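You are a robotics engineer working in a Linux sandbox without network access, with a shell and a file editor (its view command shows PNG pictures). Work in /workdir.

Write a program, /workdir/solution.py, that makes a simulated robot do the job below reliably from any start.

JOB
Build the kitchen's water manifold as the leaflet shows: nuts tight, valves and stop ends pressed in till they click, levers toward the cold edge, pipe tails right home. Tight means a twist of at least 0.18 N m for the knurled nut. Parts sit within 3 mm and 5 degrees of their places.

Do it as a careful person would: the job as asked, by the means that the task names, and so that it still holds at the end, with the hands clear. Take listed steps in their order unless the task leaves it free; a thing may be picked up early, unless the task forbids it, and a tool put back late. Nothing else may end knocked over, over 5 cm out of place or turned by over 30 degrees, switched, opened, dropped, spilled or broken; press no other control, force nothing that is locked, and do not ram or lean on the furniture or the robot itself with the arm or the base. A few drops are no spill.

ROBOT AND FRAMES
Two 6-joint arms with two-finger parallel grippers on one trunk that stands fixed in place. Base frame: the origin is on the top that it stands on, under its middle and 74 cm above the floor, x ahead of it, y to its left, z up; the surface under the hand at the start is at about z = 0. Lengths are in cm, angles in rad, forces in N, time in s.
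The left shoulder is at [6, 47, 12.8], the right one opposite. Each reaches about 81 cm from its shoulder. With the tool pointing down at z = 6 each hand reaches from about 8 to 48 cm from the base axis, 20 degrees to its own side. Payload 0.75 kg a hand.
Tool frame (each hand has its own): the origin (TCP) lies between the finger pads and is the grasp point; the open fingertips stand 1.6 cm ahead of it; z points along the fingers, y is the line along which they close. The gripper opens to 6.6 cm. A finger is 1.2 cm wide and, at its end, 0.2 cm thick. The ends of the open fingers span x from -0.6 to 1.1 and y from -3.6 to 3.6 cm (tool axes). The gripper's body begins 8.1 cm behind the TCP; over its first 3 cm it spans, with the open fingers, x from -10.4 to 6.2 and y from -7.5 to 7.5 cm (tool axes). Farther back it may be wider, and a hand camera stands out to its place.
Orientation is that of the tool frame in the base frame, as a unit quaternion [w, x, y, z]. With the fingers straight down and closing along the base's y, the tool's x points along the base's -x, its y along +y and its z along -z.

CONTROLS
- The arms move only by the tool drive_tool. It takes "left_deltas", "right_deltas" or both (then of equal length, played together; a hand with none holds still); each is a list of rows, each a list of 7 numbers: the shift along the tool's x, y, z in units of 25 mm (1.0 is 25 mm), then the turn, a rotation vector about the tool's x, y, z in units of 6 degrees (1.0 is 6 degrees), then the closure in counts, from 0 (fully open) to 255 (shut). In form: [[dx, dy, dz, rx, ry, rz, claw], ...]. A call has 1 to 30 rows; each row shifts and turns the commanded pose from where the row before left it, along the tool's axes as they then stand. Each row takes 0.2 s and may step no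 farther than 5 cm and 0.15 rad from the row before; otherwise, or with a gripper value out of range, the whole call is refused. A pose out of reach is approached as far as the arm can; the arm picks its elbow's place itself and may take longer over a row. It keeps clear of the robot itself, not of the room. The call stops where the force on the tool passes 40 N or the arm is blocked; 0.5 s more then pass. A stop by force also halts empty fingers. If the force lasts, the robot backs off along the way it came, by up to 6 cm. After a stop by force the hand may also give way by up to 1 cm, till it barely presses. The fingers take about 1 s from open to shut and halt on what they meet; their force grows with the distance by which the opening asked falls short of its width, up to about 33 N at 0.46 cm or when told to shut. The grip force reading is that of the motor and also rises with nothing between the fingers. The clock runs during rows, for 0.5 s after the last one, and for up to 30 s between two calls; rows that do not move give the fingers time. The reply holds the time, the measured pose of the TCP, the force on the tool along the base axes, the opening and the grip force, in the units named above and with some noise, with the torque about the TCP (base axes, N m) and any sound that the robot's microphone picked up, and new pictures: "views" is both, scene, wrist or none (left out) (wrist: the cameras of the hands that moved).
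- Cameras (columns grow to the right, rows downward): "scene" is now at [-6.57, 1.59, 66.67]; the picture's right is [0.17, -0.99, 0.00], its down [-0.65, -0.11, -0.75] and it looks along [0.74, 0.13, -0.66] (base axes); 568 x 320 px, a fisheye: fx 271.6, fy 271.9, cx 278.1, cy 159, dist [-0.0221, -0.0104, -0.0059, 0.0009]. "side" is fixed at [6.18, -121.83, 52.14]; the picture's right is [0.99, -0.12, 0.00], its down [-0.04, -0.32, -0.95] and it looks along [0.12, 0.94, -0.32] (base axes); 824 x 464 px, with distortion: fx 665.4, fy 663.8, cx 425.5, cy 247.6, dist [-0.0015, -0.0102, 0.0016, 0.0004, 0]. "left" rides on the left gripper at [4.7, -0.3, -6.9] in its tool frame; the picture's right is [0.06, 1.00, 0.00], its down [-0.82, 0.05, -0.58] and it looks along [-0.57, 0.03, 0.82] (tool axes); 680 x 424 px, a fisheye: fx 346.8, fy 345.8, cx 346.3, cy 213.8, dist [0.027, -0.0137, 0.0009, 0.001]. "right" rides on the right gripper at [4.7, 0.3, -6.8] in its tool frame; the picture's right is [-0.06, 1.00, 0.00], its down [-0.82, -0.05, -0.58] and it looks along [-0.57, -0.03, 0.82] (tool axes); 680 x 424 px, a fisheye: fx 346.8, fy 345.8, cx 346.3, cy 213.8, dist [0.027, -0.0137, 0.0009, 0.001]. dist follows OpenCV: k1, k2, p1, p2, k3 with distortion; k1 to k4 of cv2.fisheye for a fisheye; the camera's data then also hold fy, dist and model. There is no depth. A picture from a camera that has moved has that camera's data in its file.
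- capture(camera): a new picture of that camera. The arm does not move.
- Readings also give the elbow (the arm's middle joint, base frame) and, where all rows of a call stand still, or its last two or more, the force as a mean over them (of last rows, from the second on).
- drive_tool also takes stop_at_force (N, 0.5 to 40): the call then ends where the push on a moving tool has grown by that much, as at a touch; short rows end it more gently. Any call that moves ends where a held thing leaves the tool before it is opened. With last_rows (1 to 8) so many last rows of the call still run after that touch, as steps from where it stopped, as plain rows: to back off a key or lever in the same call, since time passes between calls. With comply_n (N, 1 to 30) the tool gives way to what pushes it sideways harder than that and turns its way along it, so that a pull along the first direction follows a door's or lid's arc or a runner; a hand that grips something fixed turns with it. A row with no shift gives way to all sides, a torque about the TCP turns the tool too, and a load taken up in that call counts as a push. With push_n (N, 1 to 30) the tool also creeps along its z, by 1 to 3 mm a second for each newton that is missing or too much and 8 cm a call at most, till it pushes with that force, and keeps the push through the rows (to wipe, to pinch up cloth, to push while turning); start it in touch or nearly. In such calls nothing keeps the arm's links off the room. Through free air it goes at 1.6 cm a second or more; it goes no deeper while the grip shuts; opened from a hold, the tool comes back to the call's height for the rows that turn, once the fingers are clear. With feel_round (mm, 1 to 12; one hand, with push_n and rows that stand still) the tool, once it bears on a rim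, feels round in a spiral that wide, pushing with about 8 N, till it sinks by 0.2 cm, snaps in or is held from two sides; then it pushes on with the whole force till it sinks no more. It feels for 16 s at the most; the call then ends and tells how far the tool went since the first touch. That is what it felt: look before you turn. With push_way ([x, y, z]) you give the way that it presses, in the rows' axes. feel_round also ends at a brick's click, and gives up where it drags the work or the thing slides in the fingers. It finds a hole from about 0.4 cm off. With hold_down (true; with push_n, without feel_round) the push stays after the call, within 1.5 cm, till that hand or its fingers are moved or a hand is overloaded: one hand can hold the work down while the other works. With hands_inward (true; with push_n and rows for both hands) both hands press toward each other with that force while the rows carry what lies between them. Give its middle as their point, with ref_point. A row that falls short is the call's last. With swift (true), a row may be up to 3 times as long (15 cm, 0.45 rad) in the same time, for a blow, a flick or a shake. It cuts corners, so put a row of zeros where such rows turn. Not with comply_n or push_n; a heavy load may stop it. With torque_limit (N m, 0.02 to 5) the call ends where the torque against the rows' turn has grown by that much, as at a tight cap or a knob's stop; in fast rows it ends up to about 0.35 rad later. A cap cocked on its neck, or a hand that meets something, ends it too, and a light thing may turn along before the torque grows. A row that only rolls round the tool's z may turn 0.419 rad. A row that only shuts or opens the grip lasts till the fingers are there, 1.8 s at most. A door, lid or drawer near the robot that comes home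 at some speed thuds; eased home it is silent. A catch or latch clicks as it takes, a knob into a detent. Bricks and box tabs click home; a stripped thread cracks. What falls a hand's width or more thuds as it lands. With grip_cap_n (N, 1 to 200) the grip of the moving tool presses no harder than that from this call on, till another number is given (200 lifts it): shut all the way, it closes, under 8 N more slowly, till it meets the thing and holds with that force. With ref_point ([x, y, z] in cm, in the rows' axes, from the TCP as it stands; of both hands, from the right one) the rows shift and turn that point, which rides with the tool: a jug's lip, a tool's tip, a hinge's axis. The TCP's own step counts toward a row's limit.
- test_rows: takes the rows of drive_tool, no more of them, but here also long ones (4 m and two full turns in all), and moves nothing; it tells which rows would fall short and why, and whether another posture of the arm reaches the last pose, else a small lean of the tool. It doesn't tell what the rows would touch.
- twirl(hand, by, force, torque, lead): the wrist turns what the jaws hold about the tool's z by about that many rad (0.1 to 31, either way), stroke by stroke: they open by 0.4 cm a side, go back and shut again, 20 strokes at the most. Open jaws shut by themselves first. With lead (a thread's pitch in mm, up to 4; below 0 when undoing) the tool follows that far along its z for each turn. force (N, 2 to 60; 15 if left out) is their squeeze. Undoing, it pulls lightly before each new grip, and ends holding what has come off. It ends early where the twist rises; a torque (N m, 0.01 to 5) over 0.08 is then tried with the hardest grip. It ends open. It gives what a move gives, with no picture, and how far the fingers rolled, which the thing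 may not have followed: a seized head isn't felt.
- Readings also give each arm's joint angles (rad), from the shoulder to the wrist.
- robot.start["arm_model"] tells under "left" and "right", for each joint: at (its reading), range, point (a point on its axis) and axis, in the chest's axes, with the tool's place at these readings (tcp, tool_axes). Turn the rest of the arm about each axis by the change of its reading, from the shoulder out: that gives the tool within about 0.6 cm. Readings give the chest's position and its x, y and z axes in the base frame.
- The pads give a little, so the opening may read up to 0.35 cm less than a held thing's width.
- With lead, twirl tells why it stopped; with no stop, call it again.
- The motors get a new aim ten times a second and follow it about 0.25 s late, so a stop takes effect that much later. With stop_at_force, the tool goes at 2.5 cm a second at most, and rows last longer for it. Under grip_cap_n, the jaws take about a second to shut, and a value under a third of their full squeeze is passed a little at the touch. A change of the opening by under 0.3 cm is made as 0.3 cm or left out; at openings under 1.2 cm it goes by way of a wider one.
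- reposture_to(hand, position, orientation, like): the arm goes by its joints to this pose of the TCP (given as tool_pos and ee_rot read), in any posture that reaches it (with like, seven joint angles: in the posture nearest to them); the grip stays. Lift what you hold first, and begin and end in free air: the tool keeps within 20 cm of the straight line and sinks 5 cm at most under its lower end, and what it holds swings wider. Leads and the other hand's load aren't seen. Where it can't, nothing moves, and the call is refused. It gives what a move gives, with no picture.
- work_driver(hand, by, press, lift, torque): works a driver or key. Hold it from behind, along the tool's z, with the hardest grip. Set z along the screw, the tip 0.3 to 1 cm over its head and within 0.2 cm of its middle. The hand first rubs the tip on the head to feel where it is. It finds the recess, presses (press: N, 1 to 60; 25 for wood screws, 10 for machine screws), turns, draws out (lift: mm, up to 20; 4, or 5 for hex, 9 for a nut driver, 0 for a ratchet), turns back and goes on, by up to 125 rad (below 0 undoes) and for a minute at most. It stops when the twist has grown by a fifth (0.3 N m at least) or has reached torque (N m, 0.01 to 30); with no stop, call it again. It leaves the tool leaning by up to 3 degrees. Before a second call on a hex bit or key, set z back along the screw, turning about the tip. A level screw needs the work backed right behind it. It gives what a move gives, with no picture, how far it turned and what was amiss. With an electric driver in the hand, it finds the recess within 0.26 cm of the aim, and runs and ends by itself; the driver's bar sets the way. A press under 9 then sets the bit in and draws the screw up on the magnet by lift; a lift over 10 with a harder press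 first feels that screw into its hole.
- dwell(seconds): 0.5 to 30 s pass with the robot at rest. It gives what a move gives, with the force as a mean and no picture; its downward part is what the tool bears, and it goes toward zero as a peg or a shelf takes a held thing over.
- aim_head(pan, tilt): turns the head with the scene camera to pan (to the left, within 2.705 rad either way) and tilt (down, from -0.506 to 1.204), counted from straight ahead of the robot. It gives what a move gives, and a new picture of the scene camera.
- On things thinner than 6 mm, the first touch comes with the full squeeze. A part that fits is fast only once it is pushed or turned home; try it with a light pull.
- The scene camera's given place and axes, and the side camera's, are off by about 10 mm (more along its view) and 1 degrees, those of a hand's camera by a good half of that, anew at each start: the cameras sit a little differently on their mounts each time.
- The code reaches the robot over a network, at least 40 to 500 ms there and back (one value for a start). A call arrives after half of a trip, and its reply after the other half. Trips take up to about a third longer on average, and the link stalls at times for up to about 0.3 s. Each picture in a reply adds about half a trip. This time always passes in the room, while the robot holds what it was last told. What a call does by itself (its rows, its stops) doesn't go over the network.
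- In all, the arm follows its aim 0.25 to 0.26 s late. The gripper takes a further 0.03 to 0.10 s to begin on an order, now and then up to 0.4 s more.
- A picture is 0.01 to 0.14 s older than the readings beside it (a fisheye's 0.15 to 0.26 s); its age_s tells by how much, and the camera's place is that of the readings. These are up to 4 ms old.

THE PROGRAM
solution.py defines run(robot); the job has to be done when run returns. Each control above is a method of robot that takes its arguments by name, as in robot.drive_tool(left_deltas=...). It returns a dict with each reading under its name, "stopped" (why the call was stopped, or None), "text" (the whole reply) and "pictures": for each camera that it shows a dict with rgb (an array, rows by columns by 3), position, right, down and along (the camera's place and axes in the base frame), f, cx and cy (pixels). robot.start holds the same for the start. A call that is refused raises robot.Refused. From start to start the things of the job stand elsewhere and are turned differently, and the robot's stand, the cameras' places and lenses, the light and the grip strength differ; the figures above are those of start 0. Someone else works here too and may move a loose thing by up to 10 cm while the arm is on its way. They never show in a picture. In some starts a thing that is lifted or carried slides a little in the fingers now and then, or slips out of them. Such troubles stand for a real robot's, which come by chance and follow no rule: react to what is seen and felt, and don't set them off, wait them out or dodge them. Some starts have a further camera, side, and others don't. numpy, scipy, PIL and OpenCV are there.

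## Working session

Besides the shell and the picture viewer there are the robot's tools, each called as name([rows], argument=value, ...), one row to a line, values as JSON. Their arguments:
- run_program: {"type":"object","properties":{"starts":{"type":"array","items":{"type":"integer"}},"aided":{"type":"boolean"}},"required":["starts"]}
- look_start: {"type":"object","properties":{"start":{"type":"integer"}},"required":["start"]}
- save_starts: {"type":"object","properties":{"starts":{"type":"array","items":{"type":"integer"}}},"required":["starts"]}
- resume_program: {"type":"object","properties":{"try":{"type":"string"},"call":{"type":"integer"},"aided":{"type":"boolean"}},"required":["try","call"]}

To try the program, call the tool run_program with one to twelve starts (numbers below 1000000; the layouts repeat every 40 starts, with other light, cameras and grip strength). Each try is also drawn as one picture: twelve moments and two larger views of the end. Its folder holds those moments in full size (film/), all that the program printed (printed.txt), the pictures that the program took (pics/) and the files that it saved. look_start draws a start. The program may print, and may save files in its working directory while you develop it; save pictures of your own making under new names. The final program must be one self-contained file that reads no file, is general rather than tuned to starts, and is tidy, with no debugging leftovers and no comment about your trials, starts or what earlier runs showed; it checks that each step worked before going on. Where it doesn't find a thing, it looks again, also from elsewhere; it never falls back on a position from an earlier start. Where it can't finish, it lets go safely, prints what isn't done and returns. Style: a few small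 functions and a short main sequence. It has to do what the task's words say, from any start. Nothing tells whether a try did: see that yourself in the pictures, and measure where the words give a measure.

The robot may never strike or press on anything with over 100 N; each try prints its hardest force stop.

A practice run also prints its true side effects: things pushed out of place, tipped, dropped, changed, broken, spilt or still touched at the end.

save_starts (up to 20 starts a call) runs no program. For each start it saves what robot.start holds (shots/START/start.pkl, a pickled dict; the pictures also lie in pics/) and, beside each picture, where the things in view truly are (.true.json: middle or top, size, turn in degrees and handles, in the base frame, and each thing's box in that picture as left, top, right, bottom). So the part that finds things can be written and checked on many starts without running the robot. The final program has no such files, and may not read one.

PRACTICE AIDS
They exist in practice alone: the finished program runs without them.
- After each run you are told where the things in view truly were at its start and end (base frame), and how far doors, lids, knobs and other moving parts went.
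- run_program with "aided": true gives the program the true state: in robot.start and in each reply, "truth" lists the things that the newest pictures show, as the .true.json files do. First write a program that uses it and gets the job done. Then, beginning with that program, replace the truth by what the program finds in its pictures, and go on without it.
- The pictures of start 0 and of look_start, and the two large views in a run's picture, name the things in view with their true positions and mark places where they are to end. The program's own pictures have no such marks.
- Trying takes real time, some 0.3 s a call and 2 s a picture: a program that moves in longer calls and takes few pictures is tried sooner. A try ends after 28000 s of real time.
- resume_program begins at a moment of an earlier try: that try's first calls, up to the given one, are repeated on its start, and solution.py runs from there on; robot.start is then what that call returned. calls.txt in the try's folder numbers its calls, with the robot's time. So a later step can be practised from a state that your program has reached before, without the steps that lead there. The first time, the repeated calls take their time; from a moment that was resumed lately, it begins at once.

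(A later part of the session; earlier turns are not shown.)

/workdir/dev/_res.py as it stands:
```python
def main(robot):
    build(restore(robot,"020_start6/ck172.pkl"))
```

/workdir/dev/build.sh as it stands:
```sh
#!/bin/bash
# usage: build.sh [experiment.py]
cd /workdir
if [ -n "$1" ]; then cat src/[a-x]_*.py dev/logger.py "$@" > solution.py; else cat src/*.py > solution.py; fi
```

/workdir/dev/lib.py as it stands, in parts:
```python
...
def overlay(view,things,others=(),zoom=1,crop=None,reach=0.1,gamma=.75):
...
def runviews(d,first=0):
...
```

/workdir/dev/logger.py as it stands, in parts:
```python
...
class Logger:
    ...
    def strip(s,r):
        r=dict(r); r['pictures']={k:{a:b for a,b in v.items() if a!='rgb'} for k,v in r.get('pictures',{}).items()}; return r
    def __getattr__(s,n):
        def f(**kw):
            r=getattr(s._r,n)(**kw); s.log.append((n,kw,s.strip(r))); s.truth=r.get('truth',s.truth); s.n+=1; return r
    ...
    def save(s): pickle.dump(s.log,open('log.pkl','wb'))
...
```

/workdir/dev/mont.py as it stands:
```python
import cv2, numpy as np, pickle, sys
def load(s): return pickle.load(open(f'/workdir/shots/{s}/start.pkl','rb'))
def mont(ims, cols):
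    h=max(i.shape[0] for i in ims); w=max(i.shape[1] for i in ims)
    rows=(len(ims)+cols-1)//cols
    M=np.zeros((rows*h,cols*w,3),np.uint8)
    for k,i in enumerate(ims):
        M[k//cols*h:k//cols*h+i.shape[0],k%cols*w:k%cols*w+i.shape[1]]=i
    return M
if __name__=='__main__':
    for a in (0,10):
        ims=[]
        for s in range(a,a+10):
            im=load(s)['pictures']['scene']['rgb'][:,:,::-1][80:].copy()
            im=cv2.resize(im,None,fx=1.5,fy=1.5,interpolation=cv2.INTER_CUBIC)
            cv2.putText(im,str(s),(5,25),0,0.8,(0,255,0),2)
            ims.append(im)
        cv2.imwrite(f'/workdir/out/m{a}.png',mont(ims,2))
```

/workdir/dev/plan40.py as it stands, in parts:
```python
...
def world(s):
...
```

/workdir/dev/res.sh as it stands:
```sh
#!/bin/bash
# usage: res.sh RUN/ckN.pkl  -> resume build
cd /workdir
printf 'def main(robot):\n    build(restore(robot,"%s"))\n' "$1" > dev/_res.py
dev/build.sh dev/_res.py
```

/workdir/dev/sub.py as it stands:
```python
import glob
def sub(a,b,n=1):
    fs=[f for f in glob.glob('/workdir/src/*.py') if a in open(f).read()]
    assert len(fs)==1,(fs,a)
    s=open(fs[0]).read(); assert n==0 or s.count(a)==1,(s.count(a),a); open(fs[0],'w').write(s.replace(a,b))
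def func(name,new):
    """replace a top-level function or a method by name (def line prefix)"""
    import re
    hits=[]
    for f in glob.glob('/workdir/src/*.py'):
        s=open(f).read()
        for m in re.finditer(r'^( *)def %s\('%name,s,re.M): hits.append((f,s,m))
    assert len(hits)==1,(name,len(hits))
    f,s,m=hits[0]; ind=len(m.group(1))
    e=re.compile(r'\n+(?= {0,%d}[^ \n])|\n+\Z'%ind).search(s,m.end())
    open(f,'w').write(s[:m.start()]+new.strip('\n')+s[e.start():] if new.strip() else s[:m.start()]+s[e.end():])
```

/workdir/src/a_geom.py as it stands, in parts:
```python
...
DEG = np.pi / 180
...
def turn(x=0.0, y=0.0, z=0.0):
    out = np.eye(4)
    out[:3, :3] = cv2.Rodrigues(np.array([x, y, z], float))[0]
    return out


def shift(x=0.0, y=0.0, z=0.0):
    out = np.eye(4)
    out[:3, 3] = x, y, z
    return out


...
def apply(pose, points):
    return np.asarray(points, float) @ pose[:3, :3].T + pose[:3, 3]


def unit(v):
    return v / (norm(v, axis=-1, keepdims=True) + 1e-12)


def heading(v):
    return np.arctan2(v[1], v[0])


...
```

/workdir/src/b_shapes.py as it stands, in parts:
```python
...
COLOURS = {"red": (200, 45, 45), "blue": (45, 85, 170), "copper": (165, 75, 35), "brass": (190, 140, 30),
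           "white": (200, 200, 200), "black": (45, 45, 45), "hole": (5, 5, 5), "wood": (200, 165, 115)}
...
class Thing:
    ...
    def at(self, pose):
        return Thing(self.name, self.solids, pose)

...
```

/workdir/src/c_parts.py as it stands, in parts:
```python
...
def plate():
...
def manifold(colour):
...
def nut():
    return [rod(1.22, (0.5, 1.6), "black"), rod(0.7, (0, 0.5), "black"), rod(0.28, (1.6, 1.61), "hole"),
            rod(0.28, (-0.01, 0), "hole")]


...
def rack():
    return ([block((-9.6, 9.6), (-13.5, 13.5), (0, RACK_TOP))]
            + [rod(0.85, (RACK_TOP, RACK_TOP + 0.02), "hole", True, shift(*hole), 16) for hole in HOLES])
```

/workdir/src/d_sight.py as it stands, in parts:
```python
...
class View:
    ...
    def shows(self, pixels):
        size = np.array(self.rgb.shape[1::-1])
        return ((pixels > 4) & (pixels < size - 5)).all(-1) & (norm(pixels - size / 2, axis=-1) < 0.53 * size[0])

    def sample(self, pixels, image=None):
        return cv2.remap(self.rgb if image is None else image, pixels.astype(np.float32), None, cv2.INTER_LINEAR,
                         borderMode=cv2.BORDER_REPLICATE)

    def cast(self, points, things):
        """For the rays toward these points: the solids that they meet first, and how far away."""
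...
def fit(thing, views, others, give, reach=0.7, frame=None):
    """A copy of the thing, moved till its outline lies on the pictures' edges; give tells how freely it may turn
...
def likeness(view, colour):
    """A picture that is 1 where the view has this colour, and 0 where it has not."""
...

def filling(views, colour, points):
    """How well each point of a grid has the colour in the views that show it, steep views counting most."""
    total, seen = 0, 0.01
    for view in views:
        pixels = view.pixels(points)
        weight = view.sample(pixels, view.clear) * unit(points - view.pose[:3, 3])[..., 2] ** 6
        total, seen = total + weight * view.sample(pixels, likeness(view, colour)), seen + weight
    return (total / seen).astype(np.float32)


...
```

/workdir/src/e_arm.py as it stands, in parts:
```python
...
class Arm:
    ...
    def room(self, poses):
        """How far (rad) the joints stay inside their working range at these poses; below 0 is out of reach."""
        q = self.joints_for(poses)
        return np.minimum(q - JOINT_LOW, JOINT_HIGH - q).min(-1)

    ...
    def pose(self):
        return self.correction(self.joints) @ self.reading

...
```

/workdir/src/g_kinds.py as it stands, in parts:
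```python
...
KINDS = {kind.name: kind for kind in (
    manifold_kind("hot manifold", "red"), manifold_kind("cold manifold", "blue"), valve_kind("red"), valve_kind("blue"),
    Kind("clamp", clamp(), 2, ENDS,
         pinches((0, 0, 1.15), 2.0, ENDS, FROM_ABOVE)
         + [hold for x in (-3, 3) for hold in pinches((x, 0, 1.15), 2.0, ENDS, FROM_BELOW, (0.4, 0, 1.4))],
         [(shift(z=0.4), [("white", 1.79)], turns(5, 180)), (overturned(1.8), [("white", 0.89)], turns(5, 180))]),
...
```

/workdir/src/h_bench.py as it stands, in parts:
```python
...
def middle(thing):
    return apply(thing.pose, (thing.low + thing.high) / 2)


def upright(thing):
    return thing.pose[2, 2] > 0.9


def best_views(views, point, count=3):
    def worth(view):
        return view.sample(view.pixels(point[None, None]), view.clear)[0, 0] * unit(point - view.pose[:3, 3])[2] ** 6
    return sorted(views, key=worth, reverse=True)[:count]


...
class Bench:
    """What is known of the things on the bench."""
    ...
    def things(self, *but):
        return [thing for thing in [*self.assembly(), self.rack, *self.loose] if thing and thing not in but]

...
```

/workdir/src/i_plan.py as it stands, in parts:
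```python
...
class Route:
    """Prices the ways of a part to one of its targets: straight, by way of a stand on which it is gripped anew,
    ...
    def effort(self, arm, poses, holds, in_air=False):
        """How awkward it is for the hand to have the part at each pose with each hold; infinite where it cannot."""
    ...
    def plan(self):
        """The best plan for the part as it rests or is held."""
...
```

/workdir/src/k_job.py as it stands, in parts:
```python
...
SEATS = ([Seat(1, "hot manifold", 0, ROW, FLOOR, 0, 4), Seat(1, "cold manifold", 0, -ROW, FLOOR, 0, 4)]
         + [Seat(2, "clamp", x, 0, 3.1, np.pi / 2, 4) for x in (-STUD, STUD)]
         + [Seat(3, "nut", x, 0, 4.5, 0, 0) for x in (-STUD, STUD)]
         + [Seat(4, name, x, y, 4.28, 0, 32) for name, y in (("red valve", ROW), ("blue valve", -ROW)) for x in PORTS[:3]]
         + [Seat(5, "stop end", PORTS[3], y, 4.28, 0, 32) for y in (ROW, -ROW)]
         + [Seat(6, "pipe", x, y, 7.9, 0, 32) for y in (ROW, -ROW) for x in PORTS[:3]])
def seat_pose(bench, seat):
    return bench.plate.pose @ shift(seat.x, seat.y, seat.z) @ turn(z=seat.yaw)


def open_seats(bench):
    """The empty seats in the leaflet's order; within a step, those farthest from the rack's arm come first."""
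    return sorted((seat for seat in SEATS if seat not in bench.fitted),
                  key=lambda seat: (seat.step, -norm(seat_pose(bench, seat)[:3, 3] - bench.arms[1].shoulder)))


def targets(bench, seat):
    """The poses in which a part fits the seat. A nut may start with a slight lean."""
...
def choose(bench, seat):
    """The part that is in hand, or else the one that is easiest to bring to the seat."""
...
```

```bash
cd /workdir; ls -l --time-style=full-iso runs/022_start6/*.pkl runs/022_start6/solution.py runs/020_start*/*.pkl runs/020_start*/solution.py runs/023_start6/* | awk '{print $7,$9}' | cut -c1-8,19-80; grep -h "  held" runs/020_start6/notes.txt runs/019_start6/notes.txt runs/020_start0/notes.txt | cut -c1-100 | head -30
```

```text
18:03:08 runs/020_start0/cal.pkl
18:06:41 runs/020_start0/ck138.pkl
18:08:21 runs/020_start0/ck189.pkl
18:09:56 runs/020_start0/ck240.pkl
18:11:37 runs/020_start0/ck292.pkl
18:13:11 runs/020_start0/ck343.pkl
18:04:24 runs/020_start0/ck60.pkl
18:05:15 runs/020_start0/ck88.pkl
18:13:32 runs/020_start0/log.pkl
18:01:19 runs/020_start0/solution.py
18:03:13 runs/020_start6/cal.pkl
18:06:05 runs/020_start6/ck117.pkl
18:06:48 runs/020_start6/ck146.pkl
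18:07:27 runs/020_start6/ck172.pkl
18:10:17 runs/020_start6/ck273.pkl
18:04:31 runs/020_start6/ck60.pkl
18:05:26 runs/020_start6/ck91.pkl
18:11:36 runs/020_start6/log.pkl
18:01:19 runs/020_start6/solution.py
18:25:04 runs/022_start6/cal.pkl
18:28:03 runs/022_start6/ck241.pkl
18:30:52 runs/022_start6/ck308.pkl
18:32:01 runs/022_start6/ck343.pkl
18:32:54 runs/022_start6/ck370.pkl
18:33:28 runs/022_start6/ck399.pkl
18:33:59 runs/022_start6/ck426.pkl
18:34:34 runs/022_start6/ck454.pkl
18:35:00 runs/022_start6/log.pkl
18:21:10 runs/022_start6/solution.py
19:02:40 runs/023_start6/cal.pkl
00:00:00 runs/023_start6/calls.txt
00:00:00 runs/023_start6/film.png
19:02:42 runs/023_start6/log.pkl
19:02:42 runs/023_start6/printed.txt
18:57:59 runs/023_start6/solution.py
 
 
 
00:00:00 00_463s.png
00:00:00 01_494s.png
00:00:00 02_551s.png
00:00:00 03_585s.png
00:00:00 04_616s.png
00:00:00 05_686s.png
00:00:00 06_722s.png
00:00:00 07_803s.png
00:00:00 08_846s.png
00:00:00 09_899s.png
00:00:00 10_971s.png
00:00:00 11_972s.png
 
 
 
00:00:00 384_right.json
00:00:00 384_right.png
00:00:00 384_scene.json
00:00:00 384_scene.png
70   held 0.76 250 [-0.28 -0.36  0.3  -0.09 -0.03  0.09]
101   held 0.51 271 [ 0.03 -0.7   0.27 -0.1  -0.01  0.  ]
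128   held 0.81 120 [-0.01  0.22 -0.4  -0.05  0.02  0.41]
156   held 0.83 141 [ 0.03 -0.27 -0.14 -0.13  0.    0.09]
185   held 0.37 70 [ 0.01 -0.01  0.03  0.07  0.    0.06]
288   held 0.43 77 [ 0.03 -0.1   0.03 -0.04 -0.04 -0.09]
54   held 0.77 248 [-0.15 -0.39  0.21 -0.08  0.01  0.04]
84   held 0.5 265 [ 0.03 -0.59  0.07 -0.08 -0.03  0.07]
106   held 0.84 117 [ 0.03  0.08  0.13 -0.11  0.05  0.17]
130   held 0.81 120 [ 0.01 -0.33 -0.19 -0.11 -0.04  0.37]
156   held 0.81 111 [-0.02 -0.3   0.02  0.02  0.03  0.27]
203   held 0.4 72 [ 0.03 -0.04 -0.01 -0.01  0.01 -0.09]
70   held 0.72 262 [-0.15 -0.25  0.29  0.    0.07  0.07]
```

```bash
cd /workdir/dev; cat > t8.py <<'E'
from plan40 import *
for s in map(int,sys.argv[1:]):
    B=world(s); print('==',s,'plate',B.plate.pose[:2,3],heading(B.plate.pose[:,0])/DEG,'rack',B.rack.pose[:2,3])
    while seats:=open_seats(B):
        seat=seats[0]; part=choose(B,seat); T=targets(B,seat); R=Route(B,part,T)
        if seat.step>4: break
        if R.plan()[0]==np.inf:
            print('FAIL',seat.name,'at',part.pose[:3,3],heading(part.pose[:,0])/DEG,part.pose[2,2],'to',T[0,:3,3])
            for a in B.arms:
                H=R.kind.holds
                for nm,P in (('pick',part.pose[None]),('put',T)):
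                    tools=P[:,None]@H['pose']; room=np.minimum(a.room(tools),a.room(shift(z=2.5)@tools)); lean=np.arccos(-tools[...,2,2]+0*1e-9); ok=(room>0)&(lean<.8); e=R.effort(a,P,H)
                    print('  ',a.side,nm,'dist %.1f'%norm((P[0,:3,3]-a.shoulder)[:2]),'reach',ok.sum(),'free',np.isfinite(e).sum(),'best room %.2f'%room[lean<.8].max())
        part.pose=seat_pose(B,seat); B.loose.remove(part); B.fitted[seat]=part
E
python t8.py 2 4 26 33 34 10 2>&1 | grep -v Warn
```

```text
== 2 plate [22.6  9.5] 175.0 rack [ 26.5 -22.5]
FAIL clamp at [33.7 30.3  0.4] 74.0 1.0 to [11.84 10.44  3.1 ]
   left pick dist 32.3 reach 22 free 0 best room 0.80
   left put dist 37.0 reach 40 free 36 best room 0.88
   right pick dist 82.1 reach 0 free 0 best room -0.25
   right put dist 57.7 reach 10 free 10 best room 0.51
== 4 plate [20.1 -1. ] -1.0 rack [ 26.5 -27.5]
FAIL clamp at [42.1 46.4  0.4] -93.0 0.9999999999999999 to [ 9.3  -0.81  3.1 ]
   left pick dist 36.1 reach 22 free 22 best room 0.82
   left put dist 47.9 reach 18 free 0 best room 0.70
   right pick dist 100.1 reach 0 free 0 best room -0.25
   right put dist 46.3 reach 18 free 0 best room 0.71
== 26 plate [33.8  2.9] -83.0 rack [ 31.5 -27.5]
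FAIL clamp at [37.3 27.4  0.8] -94.0 1.0 to [35.12 -7.82  3.1 ]
   left pick dist 36.9 reach 22 free 0 best room 0.84
   left put dist 62.1 reach 6 free 2 best room 0.15
   right pick dist 80.7 reach 0 free 0 best room -0.25
   right put dist 48.8 reach 40 free 36 best room 0.70
== 33 plate [26.3 10.6] -10.0 rack [ 31.5 -22.5]
FAIL clamp at [37.6 30.   0.4] -91.0 0.9999999999999999 to [15.66 12.48  3.1 ]
   left pick dist 35.9 reach 22 free 0 best room 0.81
   left put dist 35.9 reach 44 free 36 best room 0.85
   right pick dist 83.2 reach 0 free 0 best room -0.25
   right put dist 60.3 reach 10 free 8 best room 0.50
== 34 plate [31.6  1. ] -9.0 rack [ 31.5 -27.5]
FAIL hot manifold at [32.5  33.58  1.25] -90.0 1.0 to [32.23  4.95  1.4 ]
   left pick dist 29.7 reach 20 free 0 best room 0.77
   left put dist 49.6 reach 19 free 19 best room 0.65
   right pick dist 84.8 reach 0 free 0 best room -0.25
   right put dist 58.2 reach 11 free 11 best room 0.31
== 10 plate [28.4 -1.7] -96.0 rack [ 31.5 -32.1]
FAIL blue valve at [ 18.65 -42.92   1.3 ] 18.999999999999986 6.123233995736766e-17 to [24.17 -3.67  4.28]
   left pick dist 90.8 reach 0 free 0 best room -0.25
   left put dist 53.8 reach 112 free 89 best room 0.70
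   right pick dist 13.3 reach 20 free 0 best room 0.38
   right put dist 47.0 reach 137 free 117 best room 0.82
```

```bash
cd /workdir/dev; cat > t9.py <<'E'
from plan40 import *
ims=[]
for s in map(int,sys.argv[1:]):
    st=load(s); im=st['pictures']['scene']['rgb'][:,:,::-1]
    im=cv2.resize(im[130:320,90:480],None,fx=1.7,fy=1.7,interpolation=cv2.INTER_CUBIC); cv2.putText(im,str(s),(5,25),0,.8,(0,255,0),2); ims.append(im)
    B=world(s); print(s,[(t.name[:4],t.pose[:3,3].round(1).tolist(),round(heading(t.pose[:,0])/DEG)) for t in B.loose if t.name in('clamp','hot manifold','cold manifold')])
save(ims,2)
E
python t9.py 2 4 26 33 34 10
```

```text
2 [('hot ', [27.5, 38.5, 1.2], -90), ('cold', [20.7, 38.5, 1.2], -90), ('clam', [33.7, 30.3, 0.4], 74), ('clam', [39.9, 46.1, 0.8], -90)]
4 [('hot ', [27.4, 41.7, 1.2], 82), ('cold', [21.2, 35.8, 1.2], -88), ('clam', [34.5, 41.1, 0.8], -90), ('clam', [42.1, 46.4, 0.4], -93)]
26 [('hot ', [31.3, 36.1, 1.2], 90), ('cold', [25.1, 34.0, 1.2], -88), ('clam', [37.3, 27.4, 0.8], -94), ('clam', [39.9, 44.1, 0.8], -95)]
33 [('hot ', [30.4, 44.9, 1.2], -88), ('cold', [22.7, 39.1, 1.3], -93), ('clam', [37.6, 30.0, 0.4], -91), ('clam', [43.7, 44.3, 0.8], 64)]
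34 [('hot ', [32.5, 33.6, 1.2], -90), ('cold', [28.4, 41.2, 1.2], 90), ('clam', [39.8, 49.5, 0.4], -55), ('clam', [47.1, 37.4, 0.4], 147)]
10 [('hot ', [33.6, 30.5, 1.2], -79), ('cold', [25.7, 28.5, 1.2], -90), ('clam', [45.7, 45.1, 0.4], 8), ('clam', [44.9, 36.1, 0.8], -90)]
```

View /workdir/out/a.png

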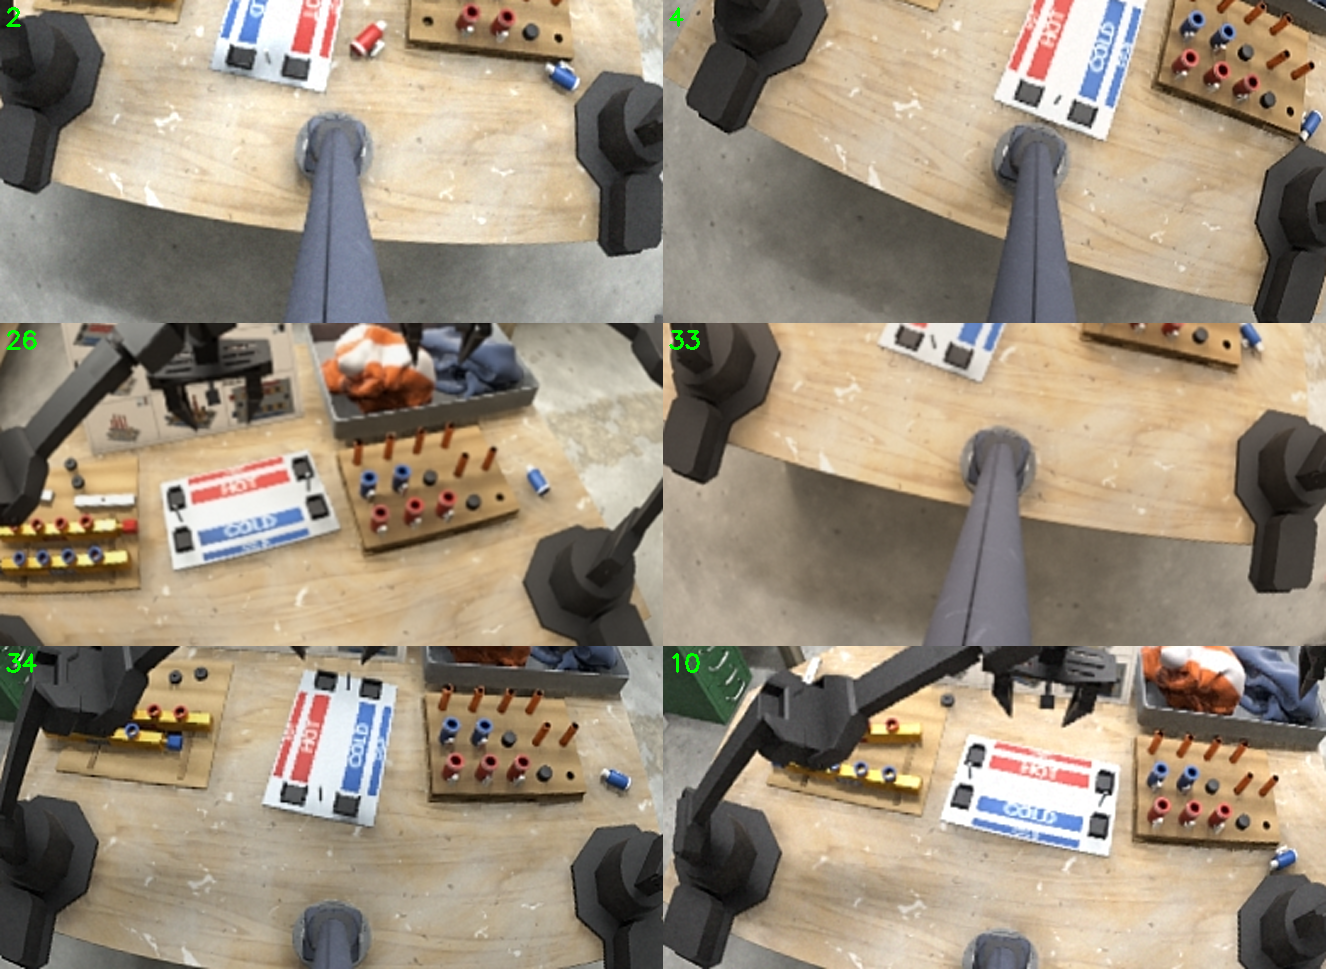

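```bash
cd /workdir/dev
python - <<'E'
from sub import *
sub('''def filling(views, colour, points):''','''def agreement(thing, view, others):
    """The share of the thing's visible surface that has the right colour in the view."""
    points = apply(thing.pose, np.vstack([s.middle + share * (s.corners - s.middle) for s in thing.solids for share in (0.4, 0.75)]))
    pixels = view.pixels(points)
    solids, _ = view.cast(points, [thing, *others, view.fingers])
    colours = np.array([s.colour if s in thing.solids and s.colour != "hole" else None for s in solids])
    colours[~view.shows(pixels)] = None
    right = [view.sample(pixels[None, colours == colour], likeness(view, colour)).sum() for colour in set(colours) - {None}]
    return sum(right) / (colours.astype(bool).sum() + 5)


def filling(views, colour, points):''')
E
cat > t10.py <<'E'
from lib import *
import lib,time
rng=np.random.default_rng(0)
def bench(run,ck,V):
    d=pickle.load(open(f'/workdir/runs/{run}/ck{ck}.pkl','rb'))
    B=Bench([],Thing('plate',plate(),d['plate'])); B.rack=Thing('rack',rack(),d['rack'])
    B.loose=[Thing(n,KINDS[n].solids,p) for n,p in d['loose']]; B.fitted={SEATS[k]:Thing(n,KINDS[n].solids,p) for k,(n,p) in d['fitted'].items()}
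    return B
def test(B,v):
    p=apply(v.tool,(0,0,9)); 
    for part in sorted(B.loose,key=lambda t:norm(middle(t)-p))[:(5 if v.arm.side=='right' else 1)]:
        give=(0.02, 0.02, 0.2, 0.6, 0.6, 0.12); O=B.things(part)
        t0=time.time(); f=fit(part,[v],O,give); a=agreement(f,v,O); dt=time.time()-t0
        bad=[]
        for k in range(25):
            d=rng.uniform(.8,5); an=rng.uniform(0,6.28)
            g=fit(part.at(shift(d*np.cos(an),d*np.sin(an))@part.pose@turn(z=rng.normal()*.3)),[v],O,give)
            if norm(g.pose[:3,3]-f.pose[:3,3])>.25: bad.append((g.support,agreement(g,v,O),norm(g.pose[:3,3]-f.pose[:3,3])))
        bad=np.array(bad); k=np.argsort(-bad[:,0]*bad[:,1])[:3]
        print(v.call,part.name,'%.2f %.2f %.2fs'%(f.support,a,dt),'bad',bad[k].round(2).tolist())
if __name__=='__main__':
    V,cal,log=runviews('020_start6',0); print([v.call for v in V if v.call>60])
    for ck in 60,91,117,146,172:
        test(bench('020_start6',ck,V),[v for v in V if v.call>ck][0])
    V,cal,log=runviews('022',0)
    test(bench('022_start6',308,V),[v for v in V if v.call+172==313][0])
E
python t10.py
```

```text
[63, 70, 91, 94, 101, 117, 120, 128, 146, 149, 156, 172, 175, 185, 273, 276, 288]Traceback (most recent call last):
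  File "/workdir/dev/t10.py", line 24, in <module>
    test(bench('020_start6',ck,V),[v for v in V if v.call>ck][0])
    ~~~~^^^^^^^^^^^^^^^^^^^^^^^^^^^^^^^^^^^^^^^^^^^^^^^^^^^^^^^^^
  File "/workdir/dev/t10.py", line 13, in test
    t0=time.time(); f=fit(part,[v],O,give); a=agreement(f,v,O); dt=time.time()-t0
                                              ~~~~~~~~~^^^^^^^
  File "/workdir/src/d_sight.py", line 155, in agreement
    right = [view.sample(pixels[None, colours == colour], likeness(view, colour)).sum() for colour in set(colours) - {None}]
                                                          ~~~~~~~~^^^^^^^^^^^^^^
  File "/workdir/src/d_sight.py", line 139, in likeness
    tests = {"red": [warm - 0.5, 2 * (cool + 0.35)], "blue": [cool - warm - 0.6],
            ~~~~~~~~~~~~~~~~~~~~~~~~~~~~~~~~~~~~~~~~~~~~~~~~~~~~~~~~~~~~~~~~~~~~~
    ...<2 lines>...
             "black": [bright - 0.45 - red, 0.4 - abs(cool - warm)],
             ~~~~~~~~~~~~~~~~~~~~~~~~~~~~~~~~~~~~~~~~~~~~~~~~~~~~~~~
             "hole": [np.maximum(bright - 0.35 - green, warm - 0.42)]}[colour]
             ~~~~~~~~~~~~~~~~~~~~~~~~~~~~~~~~~~~~~~~~~~~~~~~~~~~~~~~~~^^^^^^^^
KeyError: np.str_('None')
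```

```bash
cd /workdir/dev; python - <<'E'
from sub import *
func('agreement','''
def agreement(thing, view, others):
    """The share of the thing's visible surface that has the right colour in the view."""
    points = apply(thing.pose, np.vstack([s.middle + share * (s.corners - s.middle) for s in thing.solids for share in (0.4, 0.75)]))
    points = points[view.shows(view.pixels(points))]
    solids, _ = view.cast(points, [thing, *others, view.fingers])
    scores = [likeness(view, solid.colour)[row, column] for solid, (column, row) in zip(solids, view.pixels(points).astype(int))
              if solid in thing.solids and solid.colour not in (None, "hole")]
    return sum(scores) / (len(scores) + 5)
''')
E
python t10.py
```

```text
[63, 70, 91, 94, 101, 117, 120, 128, 146, 149, 156, 172, 175, 185, 273, 276, 288]
63 hot manifold 0.91 0.45 0.22s bad [[0.85, 0.43, 4.81], [0.41, 0.28, 1.13], [0.27, 0.4, 0.58]]
94 cold manifold 0.81 0.42 0.22s bad [[0.21, 0.28, 1.3], [0.2, 0.25, 2.21], [0.28, 0.09, 1.76]]
120 clamp 0.95 0.21 0.16s bad [[0.71, 0.18, 1.1], [0.12, 0.16, 3.53], [0.1, 0.15, 2.35]]
149 clamp 0.95 0.34 0.16s bad [[0.54, 0.12, 3.18], [0.54, 0.11, 3.15], [0.11, 0.33, 1.38]]
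175 nut 0.62 0.05 0.13s bad [[0.21, 0.43, 0.97], [0.19, 0.12, 1.31], [0.16, 0.13, 3.08]]
141 red valve 0.89 0.82 0.16s bad [[0.16, 0.66, 0.49], [0.21, 0.42, 4.52], [0.21, 0.29, 3.06]]
141 red valve 0.89 0.88 0.12s bad [[0.32, 0.82, 0.76], [0.2, 0.43, 1.97], [0.14, 0.56, 1.11]]
141 blue valve 0.71 0.52 0.13s bad [[0.35, 0.14, 1.89], [0.19, 0.18, 1.57], [0.26, 0.13, 1.96]]
141 blue valve 0.65 0.53 0.12s bad [[0.26, 0.51, 0.41], [0.29, 0.37, 0.82], [0.15, 0.37, 1.33]]
141 red valve 0.82 0.72 0.12s bad [[0.27, 0.83, 1.52], [0.35, 0.47, 4.17], [0.25, 0.61, 3.47]]
```

```bash
cd /workdir/dev; python - <<'E'
from sub import *
func('agreement','')
E
cat > t11.py <<'E'
from t10 import *
V,cal,log=runviews('020_start6',0); W={v.call:v for v in V}; ims=[]
B=bench('020_start6',172,V); v=W[175]; p=apply(v.tool,(0,0,9)); part=min(B.loose,key=lambda t:norm(middle(t)-p)); f=fit(part,[v],[],(0.02, 0.02, 0.2, 0.6, 0.6, 0.12)); ims.append(overlay(v,[f],zoom=5,crop=(450,450)))
v=W[185]; f=fit(Thing('n',nut(),v.tool@shift(.3,0,.9)@turn(x=np.pi)@shift(z=-1.05)),[v],[],(.02,.02,.02,.3,.3,.3)); print(f.support); ims.append(overlay(v,[f],zoom=3.5,crop=(450,450)))
V2,cal,log=runviews('022',0); v=[v for v in V2 if v.call+172==313][0]; B=bench('022_start6',308,V2); p=apply(v.tool,(0,0,9))
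part=min([t for t in B.loose if 'blue' in t.name],key=lambda t:norm(middle(t)-p)); f=fit(part,[v],B.things(part),(0.02, 0.02, 0.2, 0.6, 0.6, 0.12)); ims.append(overlay(v,[f],zoom=5,crop=(450,450)))
v=W[101]; f=max((fit(Thing('n',manifold('blue'),v.tool@shift(.3,0,.9)@turn(y=a*DEG)@turn(x=np.pi)@turn(z=y)@shift(z=-1)),[v],[],(.02,.02,.02,.3,.3,.3)) for y in (0,np.pi) for a in (-16,-8,0,8,16)),key=lambda f:f.support); print(f.support)
im=overlay(v,[f],zoom=2); 
cv2.imwrite('../out/a.png',np.vstack([np.hstack(ims),im[:,:1350]]))
E
python t11.py
```

```text
0.4125
0.7127659574468085
```

View /workdir/out/a.png

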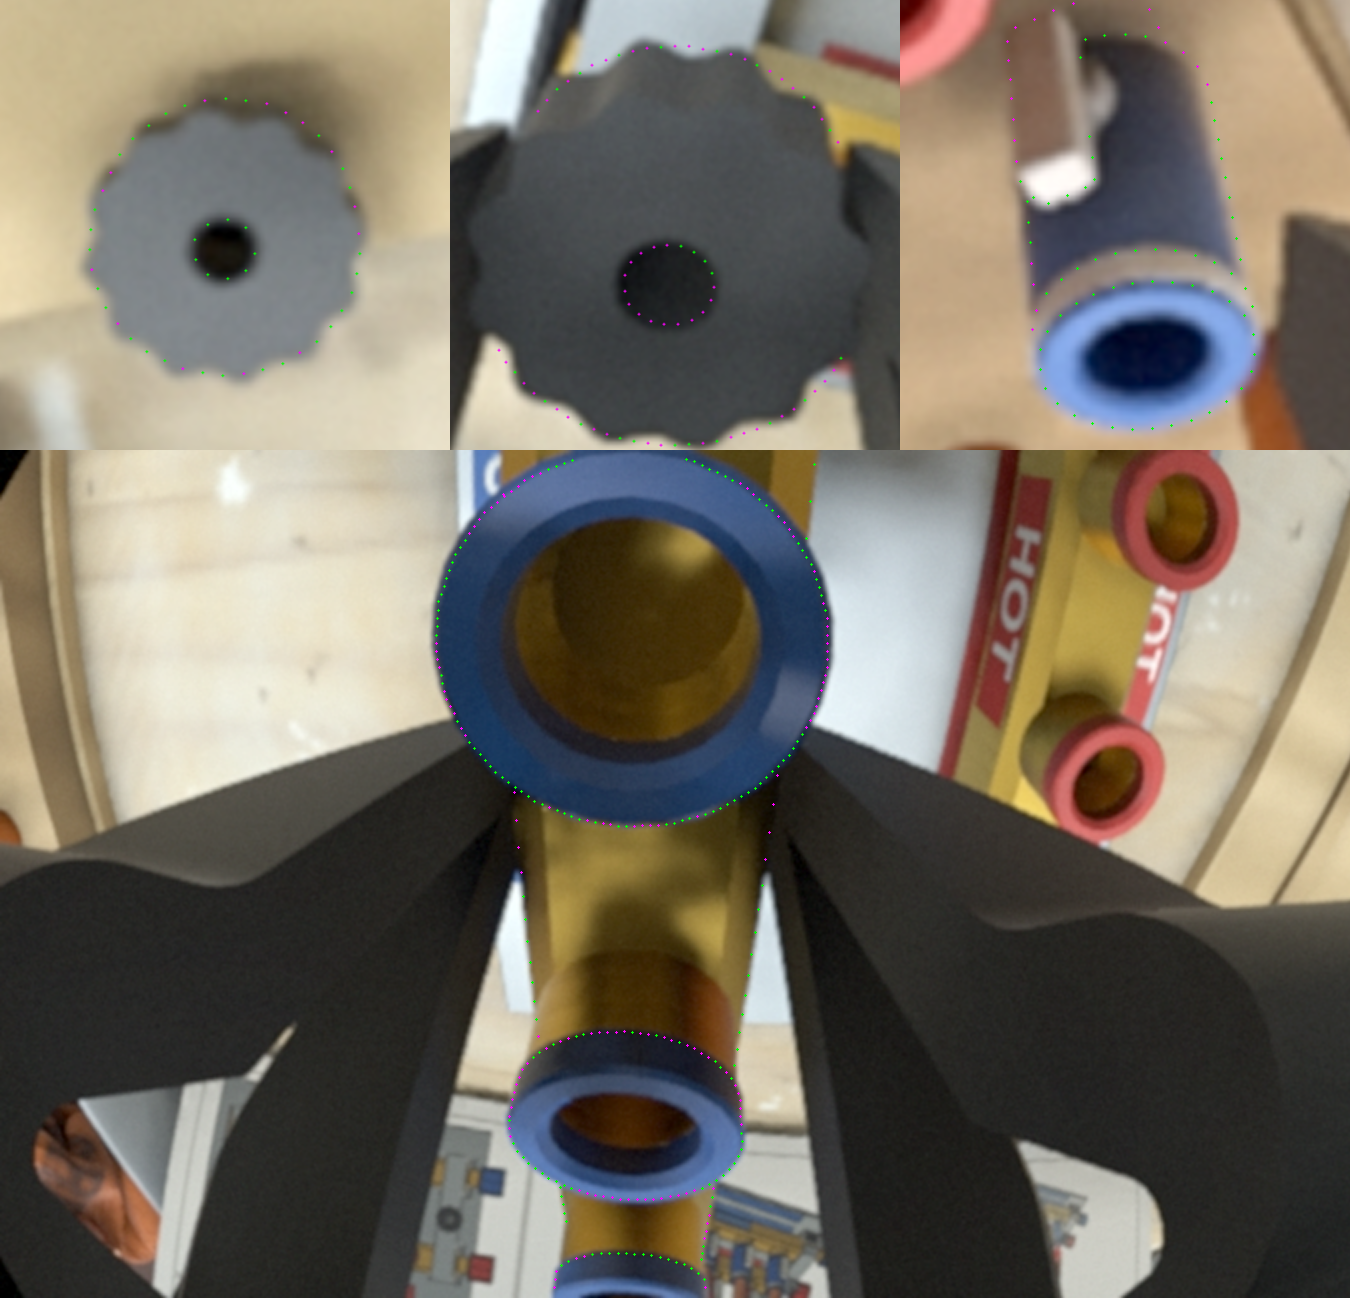

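```bash
cd /workdir/dev; cat > t12.py <<'E'
from t10 import *
import lib, collections
data=[]
for run in '020_start0','020_start6':
    V,cal,log=runviews(run,0); V=[v for v in V if v.call<=60][-12:]; B=bench(run,60,V); data.append((V,B))
def mk(k):
  def contrast(inner, outer):
    a, b = (np.array(COLOURS[c], float) for c in (inner, outer or "wood"))
    if inner == outer: return np.zeros(3)
    if inner in ("black", "hole"): return -unit(b) / 2
    if outer in ("black", "hole"): return unit(a) / 2
    return unit(unit(a - (a @ unit(b)) * unit(b)) + k * (a - b) / 200)
  return contrast
for k in 0,.3,.6,1,2:
    lib.contrast=mk(k); S=collections.defaultdict(list); Z=collections.defaultdict(list)
    for V,B in data:
        for t in B.loose+[B.plate]:
            P=[]
            for v in best_views(V,middle(t)):
                f=fit(t,[v],B.things(t),(0.02,0.02,.2,.6,.6,.12)); S[t.name].append(f.support); P.append(middle(f))
            Z[t.name].append(np.std(P,0)[:2].mean())
    print(k,' '.join('%s %.2f/%.2f(%.3f)'%(n[:5],np.mean(S[n]),np.min(S[n]),np.mean(Z[n])) for n in sorted(S)))
E
python t12.py
```

```text
0 blue  0.69/0.19(0.061) clamp 0.89/0.69(0.069) cold  0.74/0.62(0.041) hot m 0.86/0.71(0.044) nut 0.81/0.76(0.043) pipe 0.74/0.39(0.060) plate 0.97/0.96(0.061) red v 0.84/0.73(0.051) stop  0.82/0.74(0.050)
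0.3 blue  0.75/0.19(0.066) clamp 0.88/0.63(0.068) cold  0.75/0.64(0.058) hot m 0.86/0.69(0.044) nut 0.81/0.76(0.043) pipe 0.71/0.39(0.061) plate 0.97/0.96(0.064) red v 0.84/0.68(0.051) stop  0.82/0.74(0.050)
0.6 blue  0.77/0.27(0.066) clamp 0.88/0.59(0.066) cold  0.77/0.65(0.064) hot m 0.81/0.67(0.043) nut 0.81/0.76(0.043) pipe 0.69/0.39(0.062) plate 0.97/0.96(0.065) red v 0.83/0.69(0.051) stop  0.82/0.74(0.050)
1 blue  0.77/0.31(0.070) clamp 0.87/0.54(0.066) cold  0.79/0.62(0.065) hot m 0.78/0.62(0.042) nut 0.81/0.76(0.043) pipe 0.68/0.39(0.063) plate 0.97/0.96(0.065) red v 0.81/0.68(0.051) stop  0.82/0.74(0.050)
2 blue  0.76/0.31(0.069) clamp 0.87/0.54(0.065) cold  0.79/0.65(0.060) hot m 0.73/0.53(0.048) nut 0.81/0.76(0.043) pipe 0.67/0.39(0.061) plate 0.97/0.96(0.065) red v 0.77/0.60(0.051) stop  0.82/0.74(0.050)
```

```bash
cd /workdir/dev; cat > t13.py <<'E'
from t10 import *
ims=[]
for run in '020_start0','020_start6':
    V,cal,log=runviews(run,0); V=[v for v in V if v.call<=60][-12:]; B=bench(run,60,V)
    for t in B.loose:
        if 'valve' in t.name and not upright(t):
            print(middle(t),t.pose[:3,:3].round(2).tolist())
            for v in best_views(V,middle(t)): ims.append(overlay(v,[t],zoom=4,crop=(440,400)))
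save(ims,3)
E
python t13.py
```

```text
[ 19.06 -37.6    0.09] [[0.26, -0.59, 0.76], [0.26, -0.71, -0.65], [0.93, 0.37, -0.03]]
[ 22.83 -45.38   1.08] [[-0.0, 0.05, -1.0], [-0.39, 0.92, 0.05], [0.92, 0.39, 0.02]]
```

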